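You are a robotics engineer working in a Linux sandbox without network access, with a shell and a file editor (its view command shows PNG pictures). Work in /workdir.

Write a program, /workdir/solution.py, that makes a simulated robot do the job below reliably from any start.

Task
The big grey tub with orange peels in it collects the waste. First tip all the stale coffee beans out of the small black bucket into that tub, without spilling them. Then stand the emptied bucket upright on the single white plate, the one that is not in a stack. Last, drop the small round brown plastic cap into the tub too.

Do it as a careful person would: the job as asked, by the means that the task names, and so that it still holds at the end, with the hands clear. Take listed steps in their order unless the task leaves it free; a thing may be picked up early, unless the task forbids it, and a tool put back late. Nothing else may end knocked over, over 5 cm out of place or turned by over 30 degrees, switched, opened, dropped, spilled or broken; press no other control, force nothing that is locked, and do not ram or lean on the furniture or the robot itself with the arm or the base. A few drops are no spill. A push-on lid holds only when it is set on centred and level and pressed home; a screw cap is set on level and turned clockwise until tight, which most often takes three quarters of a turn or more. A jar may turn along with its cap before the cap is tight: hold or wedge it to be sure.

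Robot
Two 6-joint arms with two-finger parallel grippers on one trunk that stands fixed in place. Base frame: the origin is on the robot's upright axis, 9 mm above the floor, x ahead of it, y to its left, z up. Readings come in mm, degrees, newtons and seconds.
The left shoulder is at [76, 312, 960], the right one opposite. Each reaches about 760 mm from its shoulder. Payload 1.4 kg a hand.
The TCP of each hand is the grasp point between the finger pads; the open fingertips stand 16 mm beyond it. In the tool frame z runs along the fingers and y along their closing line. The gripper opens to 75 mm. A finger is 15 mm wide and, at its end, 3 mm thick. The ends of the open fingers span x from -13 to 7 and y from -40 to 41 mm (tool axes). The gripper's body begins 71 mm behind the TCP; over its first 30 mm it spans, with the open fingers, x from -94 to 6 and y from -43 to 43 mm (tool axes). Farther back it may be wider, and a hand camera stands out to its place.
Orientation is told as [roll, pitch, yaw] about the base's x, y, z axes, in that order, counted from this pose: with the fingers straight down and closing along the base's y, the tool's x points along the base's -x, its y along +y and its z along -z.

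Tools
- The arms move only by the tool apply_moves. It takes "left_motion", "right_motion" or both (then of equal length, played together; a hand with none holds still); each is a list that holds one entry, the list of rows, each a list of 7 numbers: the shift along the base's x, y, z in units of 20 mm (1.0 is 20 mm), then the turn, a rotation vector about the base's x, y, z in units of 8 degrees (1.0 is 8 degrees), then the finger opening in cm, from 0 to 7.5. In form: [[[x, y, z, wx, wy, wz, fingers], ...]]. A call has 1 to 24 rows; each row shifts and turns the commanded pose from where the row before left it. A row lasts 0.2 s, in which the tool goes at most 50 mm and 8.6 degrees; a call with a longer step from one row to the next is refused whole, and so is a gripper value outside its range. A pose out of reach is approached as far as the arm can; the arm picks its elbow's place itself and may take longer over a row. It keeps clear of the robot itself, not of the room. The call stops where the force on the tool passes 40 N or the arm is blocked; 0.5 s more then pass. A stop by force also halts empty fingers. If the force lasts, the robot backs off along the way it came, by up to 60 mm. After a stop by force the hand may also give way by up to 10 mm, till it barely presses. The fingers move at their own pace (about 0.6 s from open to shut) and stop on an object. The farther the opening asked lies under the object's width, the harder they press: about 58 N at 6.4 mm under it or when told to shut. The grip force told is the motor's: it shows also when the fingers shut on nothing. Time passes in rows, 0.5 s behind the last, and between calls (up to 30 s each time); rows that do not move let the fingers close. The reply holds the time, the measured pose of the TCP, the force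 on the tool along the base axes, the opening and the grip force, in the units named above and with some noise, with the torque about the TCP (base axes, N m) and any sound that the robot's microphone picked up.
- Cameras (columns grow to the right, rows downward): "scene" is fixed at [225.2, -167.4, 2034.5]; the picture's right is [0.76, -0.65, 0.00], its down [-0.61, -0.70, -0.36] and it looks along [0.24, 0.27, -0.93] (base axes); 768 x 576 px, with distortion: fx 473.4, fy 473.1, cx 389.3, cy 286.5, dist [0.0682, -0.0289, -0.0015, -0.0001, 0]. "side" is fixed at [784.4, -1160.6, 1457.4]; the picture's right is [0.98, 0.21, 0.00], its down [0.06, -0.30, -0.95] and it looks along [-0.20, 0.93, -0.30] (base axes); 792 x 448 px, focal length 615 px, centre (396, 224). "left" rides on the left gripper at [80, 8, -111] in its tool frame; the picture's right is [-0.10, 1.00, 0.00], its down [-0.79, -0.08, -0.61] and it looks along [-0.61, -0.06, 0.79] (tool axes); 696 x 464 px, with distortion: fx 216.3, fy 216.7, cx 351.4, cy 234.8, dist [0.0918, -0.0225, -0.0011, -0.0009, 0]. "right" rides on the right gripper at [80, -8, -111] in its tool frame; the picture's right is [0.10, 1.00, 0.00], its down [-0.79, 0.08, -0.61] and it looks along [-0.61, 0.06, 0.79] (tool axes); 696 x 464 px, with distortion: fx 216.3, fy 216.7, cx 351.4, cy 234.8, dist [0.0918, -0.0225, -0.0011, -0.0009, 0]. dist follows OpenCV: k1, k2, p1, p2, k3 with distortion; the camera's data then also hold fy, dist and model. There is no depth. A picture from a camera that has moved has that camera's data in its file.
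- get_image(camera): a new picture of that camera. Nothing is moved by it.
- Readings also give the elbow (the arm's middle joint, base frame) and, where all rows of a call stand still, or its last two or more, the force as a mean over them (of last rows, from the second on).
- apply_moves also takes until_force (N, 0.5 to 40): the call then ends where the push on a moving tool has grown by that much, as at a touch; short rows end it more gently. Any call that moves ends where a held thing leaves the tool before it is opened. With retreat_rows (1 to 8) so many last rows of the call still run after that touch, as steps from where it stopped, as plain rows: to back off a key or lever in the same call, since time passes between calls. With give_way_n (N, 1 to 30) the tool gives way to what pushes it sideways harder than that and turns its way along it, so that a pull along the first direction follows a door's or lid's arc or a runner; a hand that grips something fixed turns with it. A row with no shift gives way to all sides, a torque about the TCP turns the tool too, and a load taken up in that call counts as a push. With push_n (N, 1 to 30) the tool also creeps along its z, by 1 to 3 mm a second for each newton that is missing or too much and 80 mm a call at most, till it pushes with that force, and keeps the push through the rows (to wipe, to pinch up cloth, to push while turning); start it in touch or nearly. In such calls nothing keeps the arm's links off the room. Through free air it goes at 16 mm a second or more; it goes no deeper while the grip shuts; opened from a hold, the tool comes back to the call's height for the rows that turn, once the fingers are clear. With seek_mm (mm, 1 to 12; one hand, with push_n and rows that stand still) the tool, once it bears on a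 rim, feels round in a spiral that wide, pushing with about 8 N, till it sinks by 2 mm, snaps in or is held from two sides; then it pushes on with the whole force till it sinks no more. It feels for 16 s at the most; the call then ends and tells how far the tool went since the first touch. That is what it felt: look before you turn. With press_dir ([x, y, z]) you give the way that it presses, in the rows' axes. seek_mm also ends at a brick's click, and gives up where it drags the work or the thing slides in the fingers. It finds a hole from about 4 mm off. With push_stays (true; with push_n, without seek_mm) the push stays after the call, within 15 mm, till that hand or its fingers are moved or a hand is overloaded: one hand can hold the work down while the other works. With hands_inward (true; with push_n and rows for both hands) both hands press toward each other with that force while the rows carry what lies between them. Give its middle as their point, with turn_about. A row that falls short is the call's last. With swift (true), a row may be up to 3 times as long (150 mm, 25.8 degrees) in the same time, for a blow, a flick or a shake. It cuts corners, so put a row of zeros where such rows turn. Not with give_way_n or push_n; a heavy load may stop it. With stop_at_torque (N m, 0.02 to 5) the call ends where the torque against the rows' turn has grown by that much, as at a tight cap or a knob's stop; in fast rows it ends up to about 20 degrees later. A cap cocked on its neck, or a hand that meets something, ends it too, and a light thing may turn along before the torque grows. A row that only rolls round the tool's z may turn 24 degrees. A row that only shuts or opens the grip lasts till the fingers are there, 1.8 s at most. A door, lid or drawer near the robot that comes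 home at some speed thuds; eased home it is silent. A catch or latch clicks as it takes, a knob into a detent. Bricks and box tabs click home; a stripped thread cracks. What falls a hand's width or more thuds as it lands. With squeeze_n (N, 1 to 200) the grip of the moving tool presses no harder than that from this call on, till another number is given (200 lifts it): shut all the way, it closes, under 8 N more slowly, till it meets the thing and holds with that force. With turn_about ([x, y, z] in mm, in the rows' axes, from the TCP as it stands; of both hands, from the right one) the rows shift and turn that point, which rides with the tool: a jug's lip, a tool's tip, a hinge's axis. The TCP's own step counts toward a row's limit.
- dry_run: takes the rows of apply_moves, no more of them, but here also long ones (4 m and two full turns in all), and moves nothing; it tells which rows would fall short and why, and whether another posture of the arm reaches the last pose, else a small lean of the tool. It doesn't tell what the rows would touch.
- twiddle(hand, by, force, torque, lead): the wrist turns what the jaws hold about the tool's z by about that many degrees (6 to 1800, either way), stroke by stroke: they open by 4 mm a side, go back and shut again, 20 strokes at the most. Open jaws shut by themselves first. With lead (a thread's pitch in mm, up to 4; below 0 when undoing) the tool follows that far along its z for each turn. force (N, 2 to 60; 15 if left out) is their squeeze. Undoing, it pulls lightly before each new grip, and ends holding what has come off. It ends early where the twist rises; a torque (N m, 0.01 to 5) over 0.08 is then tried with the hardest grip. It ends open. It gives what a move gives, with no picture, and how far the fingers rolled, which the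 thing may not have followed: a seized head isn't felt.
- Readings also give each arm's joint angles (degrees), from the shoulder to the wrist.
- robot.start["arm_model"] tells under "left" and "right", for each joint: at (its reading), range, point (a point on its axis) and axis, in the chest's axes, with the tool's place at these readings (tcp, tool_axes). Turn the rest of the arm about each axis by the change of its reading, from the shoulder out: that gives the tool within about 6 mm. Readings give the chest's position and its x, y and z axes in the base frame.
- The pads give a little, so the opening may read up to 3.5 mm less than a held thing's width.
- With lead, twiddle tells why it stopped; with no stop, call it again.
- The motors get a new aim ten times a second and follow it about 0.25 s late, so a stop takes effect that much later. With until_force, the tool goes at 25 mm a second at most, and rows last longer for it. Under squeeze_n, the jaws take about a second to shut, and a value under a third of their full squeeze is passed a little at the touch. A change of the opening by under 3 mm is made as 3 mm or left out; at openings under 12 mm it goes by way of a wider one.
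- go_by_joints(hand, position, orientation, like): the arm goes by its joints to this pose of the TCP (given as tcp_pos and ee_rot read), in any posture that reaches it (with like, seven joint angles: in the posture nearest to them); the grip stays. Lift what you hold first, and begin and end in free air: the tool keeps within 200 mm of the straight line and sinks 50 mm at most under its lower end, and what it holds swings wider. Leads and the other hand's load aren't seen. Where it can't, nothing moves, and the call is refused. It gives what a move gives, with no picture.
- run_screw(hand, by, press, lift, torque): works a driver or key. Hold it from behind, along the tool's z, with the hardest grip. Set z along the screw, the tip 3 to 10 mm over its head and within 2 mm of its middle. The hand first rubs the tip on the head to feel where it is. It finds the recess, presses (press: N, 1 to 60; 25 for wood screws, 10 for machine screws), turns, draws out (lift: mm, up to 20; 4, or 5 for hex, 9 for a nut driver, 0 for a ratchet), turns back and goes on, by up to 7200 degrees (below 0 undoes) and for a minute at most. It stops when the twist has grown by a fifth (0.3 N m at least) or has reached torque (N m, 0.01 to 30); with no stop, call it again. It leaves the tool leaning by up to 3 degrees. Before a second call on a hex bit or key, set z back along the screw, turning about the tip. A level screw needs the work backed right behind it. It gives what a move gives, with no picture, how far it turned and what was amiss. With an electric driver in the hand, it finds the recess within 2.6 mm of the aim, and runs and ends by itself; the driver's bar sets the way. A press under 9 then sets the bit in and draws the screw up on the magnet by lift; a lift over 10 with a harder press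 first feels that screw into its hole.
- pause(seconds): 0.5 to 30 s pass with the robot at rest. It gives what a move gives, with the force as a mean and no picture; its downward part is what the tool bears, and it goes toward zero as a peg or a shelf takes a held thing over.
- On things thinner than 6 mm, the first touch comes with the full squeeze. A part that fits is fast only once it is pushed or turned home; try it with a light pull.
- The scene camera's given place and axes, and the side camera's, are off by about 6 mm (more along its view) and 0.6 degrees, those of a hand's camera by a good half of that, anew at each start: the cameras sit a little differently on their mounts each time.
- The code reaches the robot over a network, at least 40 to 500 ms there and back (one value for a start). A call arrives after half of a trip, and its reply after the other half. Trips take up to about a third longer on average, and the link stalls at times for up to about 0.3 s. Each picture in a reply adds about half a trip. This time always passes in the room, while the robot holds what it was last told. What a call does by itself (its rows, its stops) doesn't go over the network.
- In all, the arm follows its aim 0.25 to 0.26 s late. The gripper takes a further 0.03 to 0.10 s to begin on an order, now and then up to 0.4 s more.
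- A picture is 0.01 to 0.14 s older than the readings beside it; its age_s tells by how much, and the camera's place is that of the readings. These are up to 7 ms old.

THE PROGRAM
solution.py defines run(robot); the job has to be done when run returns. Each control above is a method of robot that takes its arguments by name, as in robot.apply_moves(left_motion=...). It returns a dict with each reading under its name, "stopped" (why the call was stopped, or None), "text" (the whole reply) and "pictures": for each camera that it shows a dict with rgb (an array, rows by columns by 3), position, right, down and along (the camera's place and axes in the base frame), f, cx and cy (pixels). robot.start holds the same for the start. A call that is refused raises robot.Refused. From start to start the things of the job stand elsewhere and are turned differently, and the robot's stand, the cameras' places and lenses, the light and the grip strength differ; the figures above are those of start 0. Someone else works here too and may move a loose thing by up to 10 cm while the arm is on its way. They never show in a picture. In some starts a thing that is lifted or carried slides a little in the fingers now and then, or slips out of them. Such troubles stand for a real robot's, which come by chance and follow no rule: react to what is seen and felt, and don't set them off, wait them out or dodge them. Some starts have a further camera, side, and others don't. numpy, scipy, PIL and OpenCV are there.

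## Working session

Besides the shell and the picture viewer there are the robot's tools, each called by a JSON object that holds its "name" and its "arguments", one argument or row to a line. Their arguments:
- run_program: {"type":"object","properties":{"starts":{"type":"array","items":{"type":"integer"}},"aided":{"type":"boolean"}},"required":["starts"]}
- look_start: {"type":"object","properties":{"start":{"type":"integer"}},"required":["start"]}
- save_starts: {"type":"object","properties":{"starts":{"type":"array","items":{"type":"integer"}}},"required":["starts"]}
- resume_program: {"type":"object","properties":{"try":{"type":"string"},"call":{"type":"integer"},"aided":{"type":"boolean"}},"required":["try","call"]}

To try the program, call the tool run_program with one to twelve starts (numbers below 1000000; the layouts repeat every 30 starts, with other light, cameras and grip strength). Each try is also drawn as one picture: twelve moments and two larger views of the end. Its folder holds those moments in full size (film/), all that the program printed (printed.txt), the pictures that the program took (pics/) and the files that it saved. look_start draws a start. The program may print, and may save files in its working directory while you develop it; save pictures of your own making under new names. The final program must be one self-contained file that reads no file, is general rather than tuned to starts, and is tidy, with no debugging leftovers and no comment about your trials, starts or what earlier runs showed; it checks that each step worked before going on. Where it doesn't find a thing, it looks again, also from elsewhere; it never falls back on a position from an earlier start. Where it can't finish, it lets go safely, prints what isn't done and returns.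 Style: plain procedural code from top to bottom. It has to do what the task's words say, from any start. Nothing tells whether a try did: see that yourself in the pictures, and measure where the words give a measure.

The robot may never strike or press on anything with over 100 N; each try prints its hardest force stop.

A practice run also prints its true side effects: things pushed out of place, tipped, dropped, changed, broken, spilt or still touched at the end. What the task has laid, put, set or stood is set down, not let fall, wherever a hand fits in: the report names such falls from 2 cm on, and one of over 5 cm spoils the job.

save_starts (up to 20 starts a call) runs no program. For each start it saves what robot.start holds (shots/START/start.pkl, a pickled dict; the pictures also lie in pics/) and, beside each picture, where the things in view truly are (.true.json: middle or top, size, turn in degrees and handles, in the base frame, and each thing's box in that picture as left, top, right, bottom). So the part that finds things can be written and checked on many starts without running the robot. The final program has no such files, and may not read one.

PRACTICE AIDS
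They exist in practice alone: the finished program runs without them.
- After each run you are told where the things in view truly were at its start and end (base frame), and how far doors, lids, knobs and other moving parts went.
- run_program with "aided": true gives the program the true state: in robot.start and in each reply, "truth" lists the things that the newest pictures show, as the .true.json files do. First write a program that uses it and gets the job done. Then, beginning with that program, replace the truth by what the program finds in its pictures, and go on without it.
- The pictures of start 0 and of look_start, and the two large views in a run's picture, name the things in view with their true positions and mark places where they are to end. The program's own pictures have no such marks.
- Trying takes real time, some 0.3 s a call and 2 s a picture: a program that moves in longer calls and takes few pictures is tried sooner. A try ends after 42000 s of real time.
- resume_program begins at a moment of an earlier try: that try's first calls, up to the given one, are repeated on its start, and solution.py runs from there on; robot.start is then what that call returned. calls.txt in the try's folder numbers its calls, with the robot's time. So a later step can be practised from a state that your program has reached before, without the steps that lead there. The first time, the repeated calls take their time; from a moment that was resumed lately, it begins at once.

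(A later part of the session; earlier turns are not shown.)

{"name": "run_program", "arguments": {
  "starts": [1500,1502,1505,1507,1510,1512,1515,1517,1520,1522,1525,1527]
}}

```text
start 1500: the program ran to its end; ended at 225 s after 116 calls; force stops 0; side effects: none; picture: runs/048_start1500/film.png
truly, at the start (base frame, mm): table bin middle [611.0, 59.0, 929.0], turned 104.0 degrees; bussing tub middle [620.0, 341.0, 950.0], turned 179.0 degrees; breakfast plate middle [512.0, -237.0, 882.0], turned 86.0 degrees; lid middle [436.0, 53.0, 879.0], turned 89.0 degrees; squeezed orange peel middle [525.0, 352.0, 889.0], turned -101.0 degrees; clean bench fourth drawer middle [541.0, -572.0, 737.0], slid to 0.0 (shut 0.0, open 350.0); water-spotted glass middle [694.0, -288.0, 914.0], turned 89.0 degrees; clean bench third drawer middle [548.0, -22.0, 737.0], slid to 0.0 (shut 0.0, open 350.0); juice glass middle [696.0, -198.0, 914.0], turned 89.0 degrees; glass polisher switch middle [666.0, -534.0, 929.0], turned to -11.0 degrees (shut -11.0, open 11.0); squeezed orange peel middle [619.0, 321.0, 889.0], turned -141.0 degrees; clean bench second drawer middle [555.0, 528.0, 737.0], slid to 0.0 (shut 0.0, open 350.0)
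truly, at the end (base frame, mm): table bin middle [511.0, -235.0, 938.0], turned 58.0 degrees; bussing tub middle [620.0, 341.0, 950.0], turned 179.0 degrees; breakfast plate middle [512.0, -237.0, 882.0], turned 86.0 degrees; lid middle [709.0, 294.0, 883.0], turned -47.0 degrees; squeezed orange peel middle [525.0, 352.0, 889.0], turned -101.0 degrees
truly, parts that move: clean bench fourth drawer slides from 0 (shut) to 350 (open) mm: 0 at the start, 0 to 0 on the way, 0 at the end; clean bench third drawer slides from 0 (shut) to 350 (open) mm: 0 at the start, 0 to 0 on the way, 0 at the end; glass polisher switch turns from -11 (shut) to 11 (open) degrees: -11 at the start, -11 to -11 on the way, -11 at the end; clean bench second drawer slides from 0 (shut) to 350 (open) mm: 0 at the start, 0 to 0 on the way, 0 at the end; polisher brush turns from 0 (shut) to 360 (open) degrees: 0 at the start, 0 to 0 on the way, 0 at the end
Done.

start 1502: the program ran to its end; ended at 262 s after 148 calls; force stops 0; side effects: none; picture: runs/048_start1502/film.png
truly, at the start (base frame, mm): table bin middle [620.0, -84.0, 946.0], turned -86.0 degrees; bussing tub middle [692.0, 204.0, 967.0], turned 176.0 degrees; breakfast plate middle [474.0, -354.0, 898.0], turned 172.0 degrees; lid middle [490.0, -71.0, 896.0], turned 86.0 degrees; squeezed orange peel middle [598.0, 221.0, 905.0], turned -104.0 degrees; clean bench third drawer middle [551.0, -71.0, 754.0], slid to 0.0 (shut 0.0, open 350.0); clean bench second drawer middle [593.0, 477.0, 754.0], slid to 0.0 (shut 0.0, open 350.0); water-spotted glass middle [680.0, -346.0, 931.0], turned 86.0 degrees; juice glass middle [687.0, -256.0, 931.0], turned 86.0 degrees; clean bench fourth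 drawer middle [509.0, -619.0, 754.0], slid to 0.0 (shut 0.0, open 350.0); squeezed orange peel middle [690.0, 184.0, 905.0], turned -144.0 degrees; glass polisher switch middle [636.0, -589.0, 946.0], turned to -11.0 degrees (shut -11.0, open 11.0)
truly, at the end (base frame, mm): table bin middle [478.0, -356.0, 954.0], turned -146.0 degrees; bussing tub middle [692.0, 204.0, 967.0], turned 176.0 degrees; breakfast plate middle [474.0, -354.0, 898.0], turned 172.0 degrees; lid middle [716.0, 227.0, 918.0], turned 142.0 degrees
truly, parts that move: clean bench third drawer slides from 0 (shut) to 350 (open) mm: 0 at the start, 0 to 0 on the way, 0 at the end; clean bench second drawer slides from 0 (shut) to 350 (open) mm: 0 at the start, 0 to 0 on the way, 0 at the end; clean bench fourth drawer slides from 0 (shut) to 350 (open) mm: 0 at the start, 0 to 0 on the way, 0 at the end; glass polisher switch turns from -11 (shut) to 11 (open) degrees: -11 at the start, -11 to -11 on the way, -11 at the end; eighth double wall unit light button slides from 0 (shut) to 2 (open) mm: -0 at the start, -0 to -0 on the way, -0 at the end; polisher brush turns from 0 (shut) to 360 (open) degrees: 0 at the start, 0 to 0 on the way, 0 at the end
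Done.

start 1505: the program ran to its end; ended at 203 s after 113 calls; force stops 0; side effects: none; picture: runs/048_start1505/film.png
truly, at the start (base frame, mm): table bin middle [590.0, -9.0, 946.0], turned -89.0 degrees; bussing tub middle [594.0, 390.0, 967.0], turned -71.0 degrees; breakfast plate middle [506.0, -291.0, 899.0], turned 36.0 degrees; lid middle [457.0, 32.0, 896.0], turned 94.0 degrees; squeezed orange peel middle [615.0, 297.0, 906.0], turned 9.0 degrees; clean bench third drawer middle [566.0, 92.0, 755.0], slid to 0.0 (shut 0.0, open 350.0); squeezed orange peel middle [553.0, 476.0, 906.0], turned -71.0 degrees; squeezed orange peel middle [613.0, 396.0, 906.0], turned -31.0 degrees; clean bench fourth drawer middle [604.0, -457.0, 755.0], slid to 0.0 (shut 0.0, open 350.0); glass polisher switch middle [726.0, -408.0, 946.0], turned to -11.0 degrees (shut -11.0, open 11.0)
truly, at the end (base frame, mm): table bin middle [511.0, -287.0, 955.0], turned -130.0 degrees; bussing tub middle [594.0, 390.0, 967.0], turned -71.0 degrees; breakfast plate middle [506.0, -291.0, 899.0], turned 36.0 degrees; lid middle [680.0, 390.0, 906.0], turned 147.0 degrees; squeezed orange peel middle [553.0, 476.0, 906.0], turned -71.0 degrees
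truly, parts that move: clean bench third drawer slides from 0 (shut) to 350 (open) mm: 0 at the start, 0 to 0 on the way, 0 at the end; clean bench fourth drawer slides from 0 (shut) to 350 (open) mm: 0 at the start, 0 to 0 on the way, 0 at the end; glass polisher switch turns from -11 (shut) to 11 (open) degrees: -11 at the start, -11 to -11 on the way, -11 at the end; dishwasher switch turns from -11 (shut) to 11 (open) degrees: -11 at the start, -11 to -11 on the way, -11 at the end; polisher brush turns from 0 (shut) to 360 (open) degrees: 0 at the start, 0 to 0 on the way, 0 at the end; clean bench second drawer slides from 0 (shut) to 350 (open) mm: 0 at the start, 0 to 0 on the way, 0 at the end
Done.

start 1507: the program ran to its end; ended at 233 s after 119 calls; force stops 0; side effects: none; picture: runs/048_start1507/film.png
truly, at the start (base frame, mm): table bin middle [608.0, -31.0, 945.0], turned -177.0 degrees; bussing tub middle [563.0, 247.0, 966.0], turned -178.0 degrees; breakfast plate middle [475.0, -289.0, 898.0], turned -64.0 degrees; lid middle [421.0, -39.0, 895.0], turned 93.0 degrees; squeezed orange peel middle [467.0, 254.0, 905.0], turned -98.0 degrees; clean bench fourth drawer middle [556.0, -529.0, 753.0], slid to 0.0 (shut 0.0, open 350.0); water-spotted glass middle [693.0, -236.0, 930.0], turned 93.0 degrees; clean bench second drawer middle [507.0, 570.0, 753.0], slid to 0.0 (shut 0.0, open 350.0); clean bench third drawer middle [532.0, 21.0, 753.0], slid to 0.0 (shut 0.0, open 350.0); juice glass middle [689.0, -147.0, 930.0], turned 93.0 degrees; glass polisher switch middle [679.0, -483.0, 945.0], turned to -11.0 degrees (shut -11.0, open 11.0); squeezed orange peel middle [563.0, 227.0, 905.0], turned -138.0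 degrees
truly, at the end (base frame, mm): table bin middle [478.0, -294.0, 954.0], turned 146.0 degrees; bussing tub middle [563.0, 247.0, 966.0], turned -178.0 degrees; breakfast plate middle [475.0, -289.0, 898.0], turned -64.0 degrees; lid middle [587.0, 251.0, 919.0], turned 114.0 degrees; squeezed orange peel middle [467.0, 254.0, 905.0], turned -98.0 degrees
truly, parts that move: clean bench fourth drawer slides from 0 (shut) to 350 (open) mm: 0 at the start, 0 to 0 on the way, 0 at the end; clean bench second drawer slides from 0 (shut) to 350 (open) mm: 0 at the start, 0 to 0 on the way, 0 at the end; clean bench third drawer slides from 0 (shut) to 350 (open) mm: 0 at the start, 0 to 0 on the way, 0 at the end; glass polisher switch turns from -11 (shut) to 11 (open) degrees: -11 at the start, -11 to -11 on the way, -11 at the end; polisher brush turns from 0 (shut) to 360 (open) degrees: 0 at the start, 0 to 0 on the way, 0 at the end
Done.

start 1510: the program ran to its end; ended at 242 s after 126 calls; force stops 0; side effects: none; picture: runs/048_start1510/film.png
truly, at the start (base frame, mm): table bin middle [589.0, -2.0, 934.0], turned 91.0 degrees; bussing tub middle [524.0, 274.0, 955.0], turned -177.0 degrees; breakfast plate middle [458.0, -309.0, 887.0], turned 19.0 degrees; lid middle [439.0, -6.0, 884.0], turned 91.0 degrees; squeezed orange peel middle [429.0, 280.0, 894.0], turned -97.0 degrees; clean bench third drawer middle [553.0, -59.0, 743.0], slid to 0.0 (shut 0.0, open 350.0); squeezed orange peel middle [525.0, 254.0, 894.0], turned -137.0 degrees; water-spotted glass middle [709.0, -319.0, 920.0], turned 91.0 degrees; juice glass middle [707.0, -229.0, 920.0], turned 91.0 degrees; clean bench second drawer middle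 [540.0, 491.0, 743.0], slid to 0.0 (shut 0.0, open 350.0); clean bench fourth drawer middle [566.0, -609.0, 743.0], slid to 0.0 (shut 0.0, open 350.0); squeezed orange peel middle [619.0, 289.0, 894.0], turned -177.0 degrees
truly, at the end (base frame, mm): table bin middle [463.0, -306.0, 943.0], turned 53.0 degrees; bussing tub middle [524.0, 274.0, 955.0], turned -177.0 degrees; breakfast plate middle [458.0, -309.0, 887.0], turned 19.0 degrees; lid middle [546.0, 344.0, 895.0], turned 61.0 degrees; squeezed orange peel middle [429.0, 280.0, 894.0], turned -97.0 degrees
truly, parts that move: clean bench third drawer slides from 0 (shut) to 350 (open) mm: 0 at the start, 0 to 0 on the way, 0 at the end; clean bench second drawer slides from 0 (shut) to 350 (open) mm: 0 at the start, 0 to 0 on the way, 0 at the end; clean bench fourth drawer slides from 0 (shut) to 350 (open) mm: 0 at the start, 0 to 0 on the way, 0 at the end; glass polisher switch turns from -11 (shut) to 11 (open) degrees: -11 at the start, -11 to -11 on the way, -11 at the end; polisher brush turns from 0 (shut) to 360 (open) degrees: 0 at the start, 0 to 0 on the way, 0 at the end
Setback: the bucket is no longer where it was
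Setback: the bucket is no longer where it was
Done.

start 1512: the program ran to its end; ended at 208 s after 108 calls; force stops 0; side effects: none; picture: runs/048_start1512/film.png
truly, at the start (base frame, mm): table bin middle [600.0, -60.0, 931.0], turned 122.0 degrees; bussing tub middle [617.0, 271.0, 952.0], turned -175.0 degrees; breakfast plate middle [534.0, -290.0, 884.0], turned -90.0 degrees; lid middle [461.0, -33.0, 881.0], turned 95.0 degrees; squeezed orange peel middle [521.0, 273.0, 891.0], turned -95.0 degrees; clean bench third drawer middle [578.0, -79.0, 739.0], slid to 0.0 (shut 0.0, open 350.0); clean bench second drawer middle [533.0, 469.0, 739.0], slid to 0.0 (shut 0.0, open 350.0); juice glass middle [742.0, -240.0, 916.0], turned 95.0 degrees; water-spotted glass middle [750.0, -329.0, 916.0], turned 95.0 degrees
truly, at the end (base frame, mm): table bin middle [532.0, -286.0, 940.0], turned 100.0 degrees; bussing tub middle [617.0, 271.0, 952.0], turned -175.0 degrees; breakfast plate middle [534.0, -290.0, 884.0], turned -90.0 degrees; lid middle [688.0, 254.0, 895.0], turned 44.0 degrees
truly, parts that move: clean bench third drawer slides from 0 (shut) to 350 (open) mm: 0 at the start, 0 to 0 on the way, 0 at the end; clean bench second drawer slides from 0 (shut) to 350 (open) mm: 0 at the start, 0 to 0 on the way, 0 at the end; glass polisher switch turns from -11 (shut) to 11 (open) degrees: -11 at the start, -11 to -11 on the way, -11 at the end; polisher brush turns from 0 (shut) to 360 (open) degrees: 0 at the start, 0 to 0 on the way, 0 at the end
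Done.

start 1515: the program ran to its end; ended at 256 s after 135 calls; force stops 0; side effects: none; picture: runs/048_start1515/film.png
truly, at the start (base frame, mm): table bin middle [619.0, -35.0, 944.0], turned -179.0 degrees; bussing tub middle [659.0, 306.0, 965.0], turned 178.0 degrees; breakfast plate middle [543.0, -300.0, 897.0], turned -60.0 degrees; lid middle [469.0, 22.0, 894.0], turned 88.0 degrees; squeezed orange peel middle [564.0, 319.0, 904.0], turned -102.0 degrees; clean bench third drawer middle [579.0, -51.0, 753.0], slid to 0.0 (shut 0.0, open 350.0); clean bench fourth drawer middle [560.0, -600.0, 753.0], slid to 0.0 (shut 0.0, open 350.0); water-spotted glass middle [720.0, -320.0, 930.0], turned 88.0 degrees; juice glass middle [723.0, -230.0, 930.0], turned 88.0 degrees
truly, at the end (base frame, mm): table bin middle [547.0, -298.0, 953.0], turned 129.0 degrees; bussing tub middle [659.0, 306.0, 965.0], turned 178.0 degrees; breakfast plate middle [543.0, -300.0, 897.0], turned -60.0 degrees; lid middle [696.0, 325.0, 917.0], turned 153.0 degrees
truly, parts that move: clean bench third drawer slides from 0 (shut) to 350 (open) mm: 0 at the start, 0 to 0 on the way, 0 at the end; clean bench fourth drawer slides from 0 (shut) to 350 (open) mm: 0 at the start, 0 to 0 on the way, 0 at the end; glass polisher switch turns from -11 (shut) to 11 (open) degrees: -11 at the start, -11 to -11 on the way, -11 at the end; eighth double wall unit light button slides from 0 (shut) to 2 (open) mm: -0 at the start, -0 to -0 on the way, -0 at the end; polisher brush turns from 0 (shut) to 360 (open) degrees: 0 at the start, 0 to 0 on the way, 0 at the end; clean bench second drawer slides from 0 (shut) to 350 (open) mm: 0 at the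 start, 0 to 0 on the way, 0 at the end
Setback: stopped in row 8 (left hand): the held thing left the tool; the commanded pose is now the measured one
Done.

start 1517: the program ran to its end; ended at 205 s after 115 calls; force stops 0; side effects: none; picture: runs/048_start1517/film.png
truly, at the start (base frame, mm): table bin middle [609.0, 48.0, 944.0], turned 80.0 degrees; bussing tub middle [666.0, 335.0, 965.0], turned 177.0 degrees; breakfast plate middle [511.0, -241.0, 897.0], turned -141.0 degrees; lid middle [473.0, 54.0, 894.0], turned 87.0 degrees; squeezed orange peel middle [571.0, 350.0, 904.0], turned -103.0 degrees; clean bench fourth drawer middle [558.0, -556.0, 752.0], slid to 0.0 (shut 0.0, open 350.0); squeezed orange peel middle [665.0, 315.0, 904.0], turned -143.0 degrees; clean bench second drawer middle [608.0, 543.0, 752.0], slid to 0.0 (shut 0.0, open 350.0); clean bench third drawer middle [583.0, -6.0, 752.0], slid to 0.0 (shut 0.0, open 350.0); water-spotted glass middle [721.0, -277.0, 929.0], turned 87.0 degrees; juice glass middle [725.0, -187.0, 929.0], turned 87.0 degrees; glass polisher switch middle [685.0, -521.0, 944.0], turned to -11.0 degrees (shut -11.0, open 11.0)
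truly, at the end (base frame, mm): table bin middle [507.0, -233.0, 953.0], turned 53.0 degrees; bussing tub middle [667.0, 335.0, 965.0], turned 178.0 degrees; breakfast plate middle [511.0, -241.0, 897.0], turned -141.0 degrees; lid middle [719.0, 411.0, 902.0], turned 133.0 degrees
truly, parts that move: clean bench fourth drawer slides from 0 (shut) to 350 (open) mm: 0 at the start, 0 to 0 on the way, 0 at the end; clean bench second drawer slides from 0 (shut) to 350 (open) mm: 0 at the start, 0 to 0 on the way, 0 at the end; clean bench third drawer slides from 0 (shut) to 350 (open) mm: 0 at the start, 0 to 0 on the way, 0 at the end; glass polisher switch turns from -11 (shut) to 11 (open) degrees: -11 at the start, -11 to -11 on the way, -11 at the end; polisher brush turns from 0 (shut) to 360 (open) degrees: 0 at the start, 0 to 0 on the way, 0 at the end
Done.

start 1520: the program ran to its end; ended at 277 s after 146 calls; force stops 0; side effects: none; picture: runs/048_start1520/film.png
truly, at the start (base frame, mm): table bin middle [634.0, -47.0, 940.0], turned 78.0 degrees; bussing tub middle [661.0, 227.0, 961.0], turned 174.0 degrees; breakfast plate middle [511.0, -294.0, 893.0], turned -68.0 degrees; lid middle [450.0, -42.0, 890.0], turned 84.0 degrees; squeezed orange peel middle [567.0, 247.0, 899.0], turned -106.0 degrees; clean bench third drawer middle [557.0, -104.0, 748.0], slid to 0.0 (shut 0.0, open 350.0); clean bench second drawer middle [617.0, 443.0, 748.0], slid to 0.0 (shut 0.0, open 350.0); water-spotted glass middle [677.0, -382.0, 925.0], turned 84.0 degrees; juice glass middle [687.0, -293.0, 925.0], turned 84.0 degrees; squeezed orange peel middle [658.0, 207.0, 899.0], turned -146.0 degrees; clean bench fourth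 drawer middle [497.0, -650.0, 748.0], slid to 0.0 (shut 0.0, open 350.0)
truly, at the end (base frame, mm): table bin middle [506.0, -290.0, 948.0], turned 55.0 degrees; bussing tub middle [661.0, 227.0, 961.0], turned 174.0 degrees; breakfast plate middle [511.0, -294.0, 893.0], turned -68.0 degrees; lid middle [722.0, 242.0, 908.0], turned 83.0 degrees
truly, parts that move: clean bench third drawer slides from 0 (shut) to 350 (open) mm: 0 at the start, 0 to 0 on the way, 0 at the end; clean bench second drawer slides from 0 (shut) to 350 (open) mm: 0 at the start, 0 to 0 on the way, 0 at the end; clean bench fourth drawer slides from 0 (shut) to 350 (open) mm: 0 at the start, 0 to 0 on the way, 0 at the end; glass polisher switch turns from -11 (shut) to 11 (open) degrees: -11 at the start, -11 to -11 on the way, -11 at the end; polisher brush turns from 0 (shut) to 360 (open) degrees: 0 at the start, 0 to 0 on the way, 0 at the end
Done.

start 1522: the program ran to its end; ended at 227 s after 127 calls; force stops 0; side effects: none; picture: runs/048_start1522/film.png
truly, at the start (base frame, mm): table bin middle [565.0, -1.0, 949.0], turned 173.0 degrees; bussing tub middle [655.0, 266.0, 970.0], turned 173.0 degrees; breakfast plate middle [457.0, -199.0, 901.0], turned 64.0 degrees; lid middle [443.0, -1.0, 899.0], turned 83.0 degrees; clean bench third drawer middle [545.0, -98.0, 757.0], slid to 0.0 (shut 0.0, open 350.0); juice glass middle [674.0, -288.0, 934.0], turned 83.0 degrees; squeezed orange peel middle [562.0, 287.0, 908.0], turned -107.0 degrees; water-spotted glass middle [664.0, -377.0, 934.0], turned 83.0 degrees
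truly, at the end (base frame, mm): table bin middle [457.0, -194.0, 957.0], turned 135.0 degrees; bussing tub middle [655.0, 266.0, 970.0], turned 173.0 degrees; breakfast plate middle [457.0, -199.0, 901.0], turned 64.0 degrees; lid middle [673.0, 278.0, 924.0], turned 121.0 degrees; glass polisher switch middle [610.0, -619.0, 949.0], turned to -11.0 degrees (shut -11.0, open 11.0)
truly, parts that move: clean bench third drawer slides from 0 (shut) to 350 (open) mm: 0 at the start, 0 to 0 on the way, 0 at the end; glass polisher switch turns from -11 (shut) to 11 (open) degrees: -11 at the start, -11 to -11 on the way, -11 at the end; clean bench second drawer slides from 0 (shut) to 350 (open) mm: 0 at the start, 0 to 0 on the way, 0 at the end
Setback: the bucket is no longer where it was
Done.

start 1525: the program ran to its end; ended at 252 s after 144 calls; force stops 0; side effects: none; picture: runs/048_start1525/film.png
truly, at the start (base frame, mm): table bin middle [663.0, 12.0, 934.0], turned -86.0 degrees; bussing tub middle [584.0, 342.0, 955.0], turned -170.0 degrees; breakfast plate middle [498.0, -260.0, 887.0], turned 61.0 degrees; lid middle [505.0, 22.0, 884.0], turned 91.0 degrees; squeezed orange peel middle [489.0, 335.0, 894.0], turned -90.0 degrees; clean bench fourth drawer middle [595.0, -522.0, 742.0], slid to 0.0 (shut 0.0, open 350.0); squeezed orange peel middle [588.0, 323.0, 894.0], turned -130.0 degrees; water-spotted glass middle [740.0, -233.0, 919.0], turned 91.0 degrees
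truly, at the end (base frame, mm): table bin middle [504.0, -259.0, 943.0], turned -122.0 degrees; bussing tub middle [584.0, 342.0, 955.0], turned -170.0 degrees; breakfast plate middle [498.0, -260.0, 887.0], turned 61.0 degrees; lid middle [609.0, 342.0, 911.0], turned 119.0 degrees; squeezed orange peel middle [489.0, 335.0, 894.0], turned -90.0 degrees
truly, parts that move: clean bench fourth drawer slides from 0 (shut) to 350 (open) mm: 0 at the start, 0 to 0 on the way, 0 at the end; clean bench third drawer slides from 0 (shut) to 350 (open) mm: 0 at the start, 0 to 0 on the way, 0 at the end; glass polisher switch turns from -11 (shut) to 11 (open) degrees: -11 at the start, -11 to -11 on the way, -11 at the end; polisher brush turns from 0 (shut) to 360 (open) degrees: 0 at the start, 0 to 0 on the way, 0 at the end
Done.

start 1527: the program ran to its end; ended at 200 s after 115 calls; force stops 0; side effects: none; picture: runs/048_start1527/film.png
truly, at the start (base frame, mm): table bin middle [529.0, -106.0, 947.0], turned -97.0 degrees; bussing tub middle [582.0, 256.0, 968.0], turned 0.0 degrees; breakfast plate middle [465.0, -394.0, 900.0], turned 18.0 degrees; lid middle [411.0, -101.0, 897.0], turned 85.0 degrees; squeezed orange peel middle [487.0, 245.0, 907.0], turned 0.0 degrees; squeezed orange peel middle [582.0, 276.0, 907.0], turned 40.0 degrees; clean bench fourth drawer middle [476.0, -606.0, 755.0], slid to 0.0 (shut 0.0, open 350.0); glass polisher switch middle [604.0, -578.0, 947.0], turned to -11.0 degrees (shut -11.0, open 11.0); squeezed orange peel middle [677.0, 246.0, 907.0], turned 80.0 degrees; clean bench second drawer middle [581.0, 489.0, 755.0], slid to 0.0 (shut 0.0, open 350.0)
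truly, at the end (base frame, mm): table bin middle [466.0, -388.0, 956.0], turned -141.0 degrees; bussing tub middle [582.0, 256.0, 968.0], turned 0.0 degrees; breakfast plate middle [465.0, -394.0, 900.0], turned 18.0 degrees; lid middle [560.0, 247.0, 916.0], turned 167.0 degrees; squeezed orange peel middle [487.0, 245.0, 907.0], turned 0.0 degrees; glass polisher switch middle [604.0, -578.0, 947.0], turned to -11.0 degrees (shut -11.0, open 11.0)
truly, parts that move: clean bench fourth drawer slides from 0 (shut) to 350 (open) mm: 0 at the start, 0 to 0 on the way, 0 at the end; glass polisher switch turns from -11 (shut) to 11 (open) degrees: -11 at the start, -11 to -11 on the way, -11 at the end; clean bench second drawer slides from 0 (shut) to 350 (open) mm: 0 at the start, 0 to 0 on the way, 0 at the end; clean bench third drawer slides from 0 (shut) to 350 (open) mm: 0 at the start, 0 to 0 on the way, 0 at the end; polisher brush turns from 0 (shut) to 360 (open) degrees: 0 at the start, 0 to 0 on the way, 0 at the end
Done.
```

```bash
cd /workdir && cat inside.py; echo ----; cat stray3.py; python3 inside.py 048 && cp v/a.jpg v/in048.jpg && python3 stray3.py 048 && cp v/a.jpg v/st048.jpg
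```

```text
import glob,sys
from util import *
LOG=[]
exec(open('src/a_head.py').read());exec(open('src/b_scene.py').read())
T=[]
for d in sorted(glob.glob('runs/%s*'%sys.argv[1])):
    fs=sorted(glob.glob(d+'/pics/*_scene.png'))
    if len(fs)<4: continue
    P=[]
    for f in (fs[0],fs[-1]):
        c=loadpic(f);b=find_bucket(c,880.)
        u,v=proj(c,b-[0,0,40]).astype(int)
        im=c['rgb'][v-38:v+38,u-38:u+38,::-1].astype(np.float32)
        P.append(cv2.resize(gam(np.clip(im*3.5,0,255),.6),None,fx=2,fy=2,interpolation=cv2.INTER_CUBIC))
    im=np.hstack(P);cv2.putText(im,d[5:],(2,12),0,.45,(0,0,255),1);T.append(im)
while len(T)%5:T.append(T[0]*0)
cv2.imwrite('v/a.jpg',np.vstack([np.hstack(T[i:i+5]) for i in range(0,len(T),5)]))
----
# specks anywhere on the worktop or plate: compares each later scene picture with the first parked one
import glob,sys
from util import *
LOG=[]
exec(open('src/a_head.py').read());exec(open('src/b_scene.py').read())
T=[]
def specks(c):
    r,pts,seen=top_view(c,885.,2.)
    L=cv2.GaussianBlur(lightness(r),(0,0),.9)
    bh=cv2.morphologyEx(L,cv2.MORPH_BLACKHAT,np.ones((9,9)))
    ringmin=np.min([np.roll(L,tuple(np.round(o[:2]*6).astype(int)),(0,1)) for o in ring(16)],axis=0)
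    return (ringmin-L)*seen,pts
for run in sys.argv[1:]:
  for d in sorted(glob.glob('runs/%s*'%run)):
    fs=sorted(glob.glob(d+'/pics/*_scene.png'))
    if len(fs)<4: continue
    a=loadpic(fs[1]);tub=find_tub(a,880.);s0=cv2.dilate(specks(a)[0],np.ones((7,7)));found=[]
    for f in fs[2:]:
        b=loadpic(f)
        if find_bucket(b,880.) is None: continue
        s,pts=specks(b)
        ok=(s>.17)&(s0<.08)&(tub_gap(tub,sight_line(b,pts,1040.))>0)&(pts[...,0]>340)&(np.abs(pts[...,1])<600)
        n,lab,st,cen=cv2.connectedComponentsWithStats(ok.astype(np.uint8))
        for u,v in cen[1:].astype(int): found.append((pts[v,u],f))
    rep=[]
    for p,f in found:
        if sum(apart(p,q)<5 for q,g in found)>=2 and not any(apart(p,q)<8 for q in rep):
            rep.append(p);b=loadpic(f);x,y=proj(b,p)
            im=np.hstack([cv2.resize(cv2.getRectSubPix(gam(k['rgb'][:,:,::-1],.7),(40,40),(float(x),float(y))),None,fx=2.5,fy=2.5) for k in (a,b)]);cv2.putText(im,d[5:],(2,12),0,.4,(0,0,255),1);T.append(im)
    if rep: print(d[5:],[p[:2].tolist() for p in rep])
while len(T)%6:T.append(T[0]*0)
if T: cv2.imwrite('v/a.jpg',np.vstack([np.hstack(T[i:i+6]) for i in range(0,len(T),6)]))
048_start1500 [[494.0, 96.0]]
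048_start1502 [[660.0, -134.0]]
048_start1505 [[364.0, 126.0], [540.0, -6.0], [550.0, -116.0]]
048_start1507 [[562.0, -142.0]]
048_start1512 [[566.0, -172.0], [668.0, -186.0]]
048_start1517 [[492.0, 50.0], [580.0, -310.0]]
048_start1520 [[674.0, -126.0], [678.0, -148.0], [476.0, -40.0], [390.0, 44.0]]
048_start1525 [[408.0, -200.0], [562.0, -148.0]]
048_start1527 [[348.0, -24.0]]
```

View /workdir/v/in048.jpg

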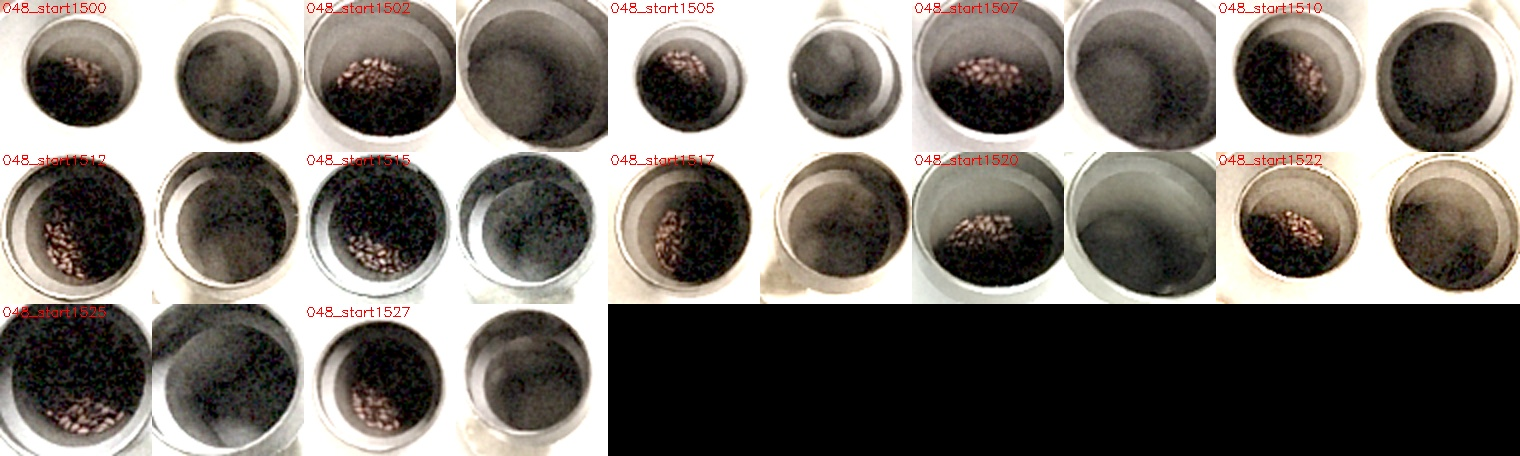

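View /workdir/v/st048.jpg

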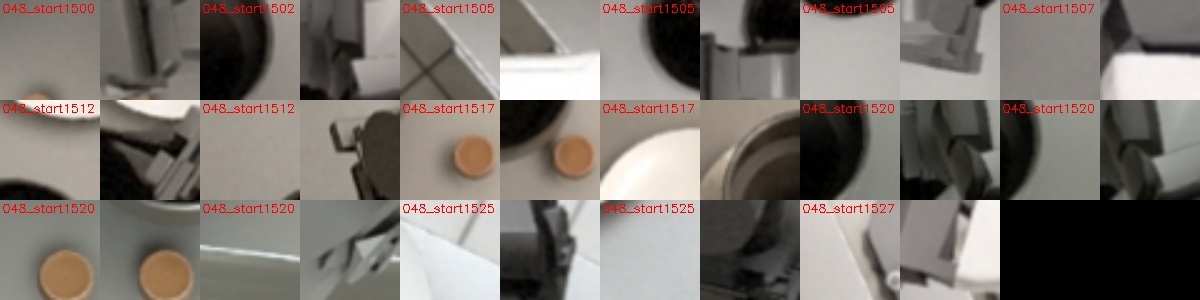

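{"name": "run_program", "arguments": {
  "starts": [1501,1503,1504,1506,1508,1509,1511,1513,1514]
}}

```text
start 1501: the program ran to its end; ended at 235 s after 121 calls; force stops 0; side effects: none; picture: runs/049_start1501/film.png
truly, at the start (base frame, mm): table bin middle [640.0, 78.0, 945.0], turned 93.0 degrees; bussing tub middle [572.0, 358.0, 966.0], turned -174.0 degrees; breakfast plate middle [552.0, -134.0, 897.0], turned -74.0 degrees; lid middle [491.0, 71.0, 895.0], turned 93.0 degrees; squeezed orange peel middle [476.0, 358.0, 904.0], turned -94.0 degrees; clean bench fourth drawer middle [631.0, -548.0, 753.0], slid to 0.0 (shut 0.0, open 350.0); water-spotted glass middle [768.0, -256.0, 930.0], turned 93.0 degrees; squeezed orange peel middle [574.0, 338.0, 904.0], turned -134.0 degrees; clean bench third drawer middle [607.0, 1.0, 753.0], slid to 0.0 (shut 0.0, open 350.0); juice glass middle [764.0, -166.0, 930.0], turned 93.0 degrees; glass polisher switch middle [755.0, -503.0, 945.0], turned to -11.0 degrees (shut -11.0, open 11.0)
truly, at the end (base frame, mm): table bin middle [562.0, -123.0, 953.0], turned 56.0 degrees; bussing tub middle [572.0, 358.0, 966.0], turned -174.0 degrees; breakfast plate middle [552.0, -134.0, 897.0], turned -74.0 degrees; lid middle [664.0, 441.0, 903.0], turned 106.0 degrees; squeezed orange peel middle [476.0, 358.0, 904.0], turned -94.0 degrees
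truly, parts that move: clean bench fourth drawer slides from 0 (shut) to 350 (open) mm: 0 at the start, 0 to 0 on the way, 0 at the end; clean bench third drawer slides from 0 (shut) to 350 (open) mm: 0 at the start, 0 to 0 on the way, 0 at the end; glass polisher switch turns from -11 (shut) to 11 (open) degrees: -11 at the start, -11 to -11 on the way, -11 at the end
Done.

start 1503: the program ran to its end; ended at 258 s after 136 calls; force stops 0; side effects: none; picture: runs/049_start1503/film.png
truly, at the start (base frame, mm): table bin middle [660.0, 77.0, 947.0], turned -166.0 degrees; bussing tub middle [631.0, 360.0, 968.0], turned -176.0 degrees; breakfast plate middle [601.0, -175.0, 900.0], turned -176.0 degrees; lid middle [471.0, 59.0, 897.0], turned 94.0 degrees; squeezed orange peel middle [536.0, 364.0, 907.0], turned -96.0 degrees; clean bench fourth drawer middle [623.0, -513.0, 755.0], slid to 0.0 (shut 0.0, open 350.0); squeezed orange peel middle [632.0, 340.0, 907.0], turned -136.0 degrees; clean bench second drawer middle [549.0, 584.0, 755.0], slid to 0.0 (shut 0.0, open 350.0)
truly, at the end (base frame, mm): table bin middle [596.0, -177.0, 956.0], turned 156.0 degrees; bussing tub middle [631.0, 360.0, 968.0], turned -176.0 degrees; breakfast plate middle [601.0, -175.0, 900.0], turned -176.0 degrees; lid middle [657.0, 376.0, 920.0], turned 137.0 degrees; squeezed orange peel middle [536.0, 364.0, 907.0], turned -96.0 degrees
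truly, parts that move: clean bench fourth drawer slides from 0 (shut) to 350 (open) mm: 0 at the start, 0 to 0 on the way, 0 at the end; clean bench second drawer slides from 0 (shut) to 350 (open) mm: 0 at the start, 0 to 0 on the way, 0 at the end; clean bench third drawer slides from 0 (shut) to 350 (open) mm: 0 at the start, 0 to 0 on the way, 0 at the end; glass polisher switch turns from -11 (shut) to 11 (open) degrees: -11 at the start, -11 to -11 on the way, -11 at the end; polisher brush turns from 0 (shut) to 360 (open) degrees: 0 at the start, 0 to 0 on the way, 0 at the end
Setback: stopped in row 5 (left hand): the held thing left the tool; the commanded pose is now the measured one
Done.

start 1504: the program ran to its end; ended at 206 s after 112 calls; force stops 0; side effects: none; picture: runs/049_start1504/film.png
truly, at the start (base frame, mm): table bin middle [551.0, -53.0, 940.0], turned 87.0 degrees; bussing tub middle [641.0, 238.0, 961.0], turned 173.0 degrees; breakfast plate middle [420.0, -295.0, 892.0], turned 150.0 degrees; lid middle [427.0, -28.0, 890.0], turned 83.0 degrees; squeezed orange peel middle [548.0, 259.0, 899.0], turned -107.0 degrees; squeezed orange peel middle [639.0, 218.0, 899.0], turned -147.0 degrees; clean bench second drawer middle [593.0, 401.0, 748.0], slid to 0.0 (shut 0.0, open 350.0); glass polisher switch middle [589.0, -666.0, 940.0], turned to -11.0 degrees (shut -11.0, open 11.0); water-spotted glass middle [644.0, -425.0, 925.0], turned 83.0 degrees; clean bench fourth drawer middle [460.0, -691.0, 748.0], slid to 0.0 (shut 0.0, open 350.0)
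truly, at the end (base frame, mm): table bin middle [425.0, -294.0, 948.0], turned 56.0 degrees; bussing tub middle [641.0, 238.0, 961.0], turned 173.0 degrees; breakfast plate middle [420.0, -295.0, 892.0], turned 150.0 degrees; lid middle [665.0, 251.0, 912.0], turned 112.0 degrees; glass polisher switch middle [589.0, -666.0, 940.0], turned to -11.0 degrees (shut -11.0, open 11.0)
truly, parts that move: clean bench second drawer slides from 0 (shut) to 350 (open) mm: 0 at the start, 0 to 0 on the way, 0 at the end; glass polisher switch turns from -11 (shut) to 11 (open) degrees: -11 at the start, -11 to -11 on the way, -11 at the end; clean bench fourth drawer slides from 0 (shut) to 350 (open) mm: 0 at the start, 0 to 0 on the way, 0 at the end; clean bench third drawer slides from 0 (shut) to 350 (open) mm: 0 at the start, 0 to 0 on the way, 0 at the end
Done.

start 1506: the program ran to its end; ended at 238 s after 118 calls; force stops 0; side effects: none; picture: runs/049_start1506/film.png
truly, at the start (base frame, mm): table bin middle [626.0, 18.0, 930.0], turned 23.0 degrees; bussing tub middle [638.0, 321.0, 951.0], turned -179.0 degrees; breakfast plate middle [515.0, -233.0, 882.0], turned 132.0 degrees; lid middle [464.0, 27.0, 880.0], turned 91.0 degrees; squeezed orange peel middle [543.0, 329.0, 889.0], turned -99.0 degrees; clean bench third drawer middle [578.0, -46.0, 738.0], slid to 0.0 (shut 0.0, open 350.0); water-spotted glass middle [733.0, -307.0, 915.0], turned 91.0 degrees; clean bench fourth drawer middle [588.0, -596.0, 738.0], slid to 0.0 (shut 0.0, open 350.0); juice glass middle [731.0, -217.0, 915.0], turned 91.0 degrees; clean bench second drawer middle [568.0, 504.0, 738.0], slid to 0.0 (shut 0.0, open 350.0)
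truly, at the end (base frame, mm): table bin middle [521.0, -230.0, 938.0], turned -6.0 degrees; bussing tub middle [638.0, 321.0, 951.0], turned -179.0 degrees; breakfast plate middle [515.0, -233.0, 882.0], turned 132.0 degrees; lid middle [660.0, 303.0, 904.0], turned 114.0 degrees; squeezed orange peel middle [543.0, 329.0, 889.0], turned -99.0 degrees
truly, parts that move: clean bench third drawer slides from 0 (shut) to 350 (open) mm: 0 at the start, 0 to 0 on the way, 0 at the end; clean bench fourth drawer slides from 0 (shut) to 350 (open) mm: 0 at the start, 0 to 0 on the way, 0 at the end; clean bench second drawer slides from 0 (shut) to 350 (open) mm: 0 at the start, 0 to 0 on the way, 0 at the end; glass polisher switch turns from -11 (shut) to 11 (open) degrees: -11 at the start, -11 to -11 on the way, -11 at the end
Done.

start 1508: the program ran to its end; ended at 316 s after 181 calls; force stops 0; side effects: none; picture: runs/049_start1508/film.png
truly, at the start (base frame, mm): table bin middle [616.0, -82.0, 940.0], turned 100.0 degrees; bussing tub middle [679.0, 252.0, 961.0], turned 177.0 degrees; breakfast plate middle [576.0, -358.0, 892.0], turned 81.0 degrees; lid middle [490.0, -103.0, 890.0], turned 89.0 degrees; squeezed orange peel middle [585.0, 268.0, 899.0], turned -103.0 degrees; squeezed orange peel middle [678.0, 232.0, 899.0], turned -143.0 degrees; clean bench third drawer middle [603.0, -69.0, 748.0], slid to 0.0 (shut 0.0, open 350.0); clean bench second drawer middle [613.0, 480.0, 748.0], slid to 0.0 (shut 0.0, open 350.0); water-spotted glass middle [749.0, -336.0, 925.0], turned 89.0 degrees; juice glass middle [750.0, -246.0, 925.0], turned 89.0 degrees; clean bench fourth drawer middle [594.0, -619.0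, 748.0], slid to 0.0 (shut 0.0, open 350.0)
truly, at the end (base frame, mm): table bin middle [572.0, -357.0, 948.0], turned 92.0 degrees; bussing tub middle [679.0, 252.0, 961.0], turned 177.0 degrees; breakfast plate middle [576.0, -358.0, 892.0], turned 81.0 degrees; lid middle [697.0, 252.0, 917.0], turned 122.0 degrees
truly, parts that move: clean bench third drawer slides from 0 (shut) to 350 (open) mm: 0 at the start, 0 to 0 on the way, 0 at the end; clean bench second drawer slides from 0 (shut) to 350 (open) mm: 0 at the start, 0 to 0 on the way, 0 at the end; clean bench fourth drawer slides from 0 (shut) to 350 (open) mm: 0 at the start, 0 to 0 on the way, 0 at the end; glass polisher switch turns from -11 (shut) to 11 (open) degrees: -11 at the start, -11 to -11 on the way, -11 at the end; polisher brush turns from 0 (shut) to 360 (open) degrees: 0 at the start, 0 to 0 on the way, 0 at the end
Setback: the bucket has slid toward the fingertips
Done.

start 1509: the program ran to its end; ended at 201 s after 114 calls; force stops 0; side effects: none; picture: runs/049_start1509/film.png
truly, at the start (base frame, mm): table bin middle [555.0, -61.0, 944.0], turned -97.0 degrees; bussing tub middle [663.0, 236.0, 965.0], turned 166.0 degrees; breakfast plate middle [487.0, -302.0, 897.0], turned 93.0 degrees; lid middle [447.0, -55.0, 894.0], turned 83.0 degrees; squeezed orange peel middle [573.0, 269.0, 904.0], turned -114.0 degrees; clean bench third drawer middle [553.0, -116.0, 753.0], slid to 0.0 (shut 0.0, open 350.0); clean bench second drawer middle [618.0, 430.0, 753.0], slid to 0.0 (shut 0.0, open 350.0); juice glass middle [682.0, -306.0, 929.0], turned 83.0 degrees; water-spotted glass middle [671.0, -396.0, 929.0], turned 83.0 degrees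; squeezed orange peel middle [658.0, 216.0, 904.0], turned -154.0 degrees; clean bench fourth drawer middle [488.0, -662.0, 753.0], slid to 0.0 (shut 0.0, open 350.0)
truly, at the end (base frame, mm): table bin middle [489.0, -304.0, 953.0], turned -129.0 degrees; bussing tub middle [663.0, 236.0, 965.0], turned 166.0 degrees; breakfast plate middle [487.0, -302.0, 897.0], turned 93.0 degrees; lid middle [694.0, 244.0, 916.0], turned 125.0 degrees; glass polisher switch middle [617.0, -637.0, 944.0], turned to -11.0 degrees (shut -11.0, open 11.0)
truly, parts that move: clean bench third drawer slides from 0 (shut) to 350 (open) mm: 0 at the start, 0 to 0 on the way, 0 at the end; clean bench second drawer slides from 0 (shut) to 350 (open) mm: 0 at the start, 0 to 0 on the way, 0 at the end; clean bench fourth drawer slides from 0 (shut) to 350 (open) mm: 0 at the start, 0 to 0 on the way, 0 at the end; glass polisher switch turns from -11 (shut) to 11 (open) degrees: -11 at the start, -11 to -11 on the way, -11 at the end; polisher brush turns from 0 (shut) to 360 (open) degrees: 0 at the start, 0 to 0 on the way, 0 at the end
Done.

start 1511: the program ran to its end; ended at 238 s after 124 calls; force stops 0; side effects: none; picture: runs/049_start1511/film.png
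truly, at the start (base frame, mm): table bin middle [570.0, -25.0, 943.0], turned -96.0 degrees; bussing tub middle [611.0, 300.0, 964.0], turned 14.0 degrees; breakfast plate middle [491.0, -308.0, 895.0], turned -15.0 degrees; lid middle [414.0, -43.0, 893.0], turned 89.0 degrees; clean bench fourth drawer middle [516.0, -548.0, 751.0], slid to 0.0 (shut 0.0, open 350.0); squeezed orange peel middle [521.0, 267.0, 902.0], turned 14.0 degrees; water-spotted glass middle [672.0, -265.0, 928.0], turned 89.0 degrees; juice glass middle [674.0, -175.0, 928.0], turned 89.0 degrees; clean bench third drawer middle [528.0, 2.0, 751.0], slid to 0.0 (shut 0.0, open 350.0); glass polisher switch middle [642.0, -511.0, 943.0], turned to -11.0 degrees (shut -11.0, open 11.0); squeezed orange peel middle [606.0, 320.0, 902.0], turned 54.0 degrees; clean bench second drawer middle [539.0, 552.0, 751.0], slid to 0.0 (shut 0.0, open 350.0)
truly, at the end (base frame, mm): table bin middle [493.0, -304.0, 951.0], turned -141.0 degrees; bussing tub middle [611.0, 300.0, 964.0], turned 14.0 degrees; breakfast plate middle [491.0, -308.0, 895.0], turned -15.0 degrees; lid middle [640.0, 285.0, 915.0], turned 127.0 degrees
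truly, parts that move: clean bench fourth drawer slides from 0 (shut) to 350 (open) mm: 0 at the start, 0 to 0 on the way, 0 at the end; clean bench third drawer slides from 0 (shut) to 350 (open) mm: 0 at the start, 0 to 0 on the way, 0 at the end; glass polisher switch turns from -11 (shut) to 11 (open) degrees: -11 at the start, -11 to -11 on the way, -11 at the end; clean bench second drawer slides from 0 (shut) to 350 (open) mm: 0 at the start, 0 to 0 on the way, 0 at the end; eighth double wall unit light button slides from 0 (shut) to 2 (open) mm: -0 at the start, -0 to -0 on the way, -0 at the end; polisher brush turns from 0 (shut) to 360 (open) degrees: 0 at the start, 0 to 0 on the way, 0 at the end
Setback: the bucket is no longer where it was
Done.

start 1513: the program ran to its end; ended at 190 s after 81 calls; force stops 0; side effects: table bin tipped; picture: runs/049_start1513/film.png
truly, at the start (base frame, mm): table bin middle [586.0, 31.0, 936.0], turned 98.0 degrees; bussing tub middle [644.0, 324.0, 957.0], turned -178.0 degrees; breakfast plate middle [551.0, -226.0, 888.0], turned -16.0 degrees; lid middle [473.0, 28.0, 886.0], turned 92.0 degrees; squeezed orange peel middle [549.0, 331.0, 895.0], turned -98.0 degrees; clean bench third drawer middle [588.0, -25.0, 744.0], slid to 0.0 (shut 0.0, open 350.0); clean bench fourth drawer middle [605.0, -575.0, 744.0], slid to 0.0 (shut 0.0, open 350.0); clean bench second drawer middle [571.0, 525.0, 744.0], slid to 0.0 (shut 0.0, open 350.0); water-spotted glass middle [746.0, -284.0, 921.0], turned 92.0 degrees; squeezed orange peel middle [645.0, 304.0, 895.0], turned -138.0 degrees; juice glass middle [743.0, -194.0, 921.0], turned 92.0 degrees
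truly, at the end (base frame, mm): table bin middle [504.0, -59.0, 935.0], turned 32.0 degrees; bussing tub middle [644.0, 324.0, 957.0], turned -178.0 degrees; breakfast plate middle [551.0, -226.0, 888.0], turned -16.0 degrees; lid middle [473.0, 30.0, 886.0], turned 92.0 degrees; squeezed orange peel middle [549.0, 331.0, 895.0], turned -98.0 degrees
truly, parts that move: clean bench third drawer slides from 0 (shut) to 350 (open) mm: 0 at the start, 0 to 0 on the way, 0 at the end; clean bench fourth drawer slides from 0 (shut) to 350 (open) mm: 0 at the start, 0 to 0 on the way, 0 at the end; clean bench second drawer slides from 0 (shut) to 350 (open) mm: 0 at the start, 0 to 0 on the way, 0 at the end
Setback: the fingers do not shut cleanly on the bucket's wall
Setback: neither hand gets at the fallen bucket
Setback: neither hand gets at the fallen bucket
Setback: neither hand gets at the fallen bucket
Setback: neither hand gets at the fallen bucket
Setback: neither hand gets at the fallen bucket
Not done: the bucket is not on the plate; the cap is not in the tub

start 1514: the program ran to its end; ended at 234 s after 113 calls; force stops 0; side effects: none; picture: runs/049_start1514/film.png
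truly, at the start (base frame, mm): table bin middle [528.0, -44.0, 941.0], turned 90.0 degrees; bussing tub middle [555.0, 283.0, 962.0], turned -86.0 degrees; breakfast plate middle [472.0, -255.0, 894.0], turned -105.0 degrees; lid middle [378.0, -43.0, 891.0], turned 90.0 degrees; squeezed orange peel middle [538.0, 377.0, 901.0], turned -86.0 degrees; clean bench third drawer middle [523.0, -39.0, 750.0], slid to 0.0 (shut 0.0, open 350.0); water-spotted glass middle [671.0, -304.0, 926.0], turned 90.0 degrees; juice glass middle [671.0, -214.0, 926.0], turned 90.0 degrees; clean bench fourth drawer middle [518.0, -589.0, 750.0], slid to 0.0 (shut 0.0, open 350.0); squeezed orange peel middle [575.0, 284.0, 901.0], turned -46.0 degrees; clean bench second drawer middle [528.0, 511.0, 750.0], slid to 0.0 (shut 0.0, open 350.0); glass polisher switch middle [644.0, -550.0, 941.0], turned to -11.0 degrees (shut -11.0, open 11.0); squeezed orange peel middle [551.0, 187.0, 901.0], turned -6.0 degrees
truly, at the end (base frame, mm): table bin middle [474.0, -250.0, 950.0], turned 65.0 degrees; bussing tub middle [555.0, 283.0, 962.0], turned -86.0 degrees; breakfast plate middle [472.0, -255.0, 894.0], turned -105.0 degrees; lid middle [643.0, 273.0, 898.0], turned 116.0 degrees; squeezed orange peel middle [538.0, 377.0, 901.0], turned -86.0 degrees
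truly, parts that move: clean bench third drawer slides from 0 (shut) to 350 (open) mm: 0 at the start, 0 to 0 on the way, 0 at the end; clean bench fourth drawer slides from 0 (shut) to 350 (open) mm: 0 at the start, 0 to 0 on the way, 0 at the end; clean bench second drawer slides from 0 (shut) to 350 (open) mm: 0 at the start, 0 to 0 on the way, 0 at the end; glass polisher switch turns from -11 (shut) to 11 (open) degrees: -11 at the start, -11 to -11 on the way, -11 at the end; polisher brush turns from 0 (shut) to 360 (open) degrees: 0 at the start, 0 to 0 on the way, 0 at the end
Done.
```

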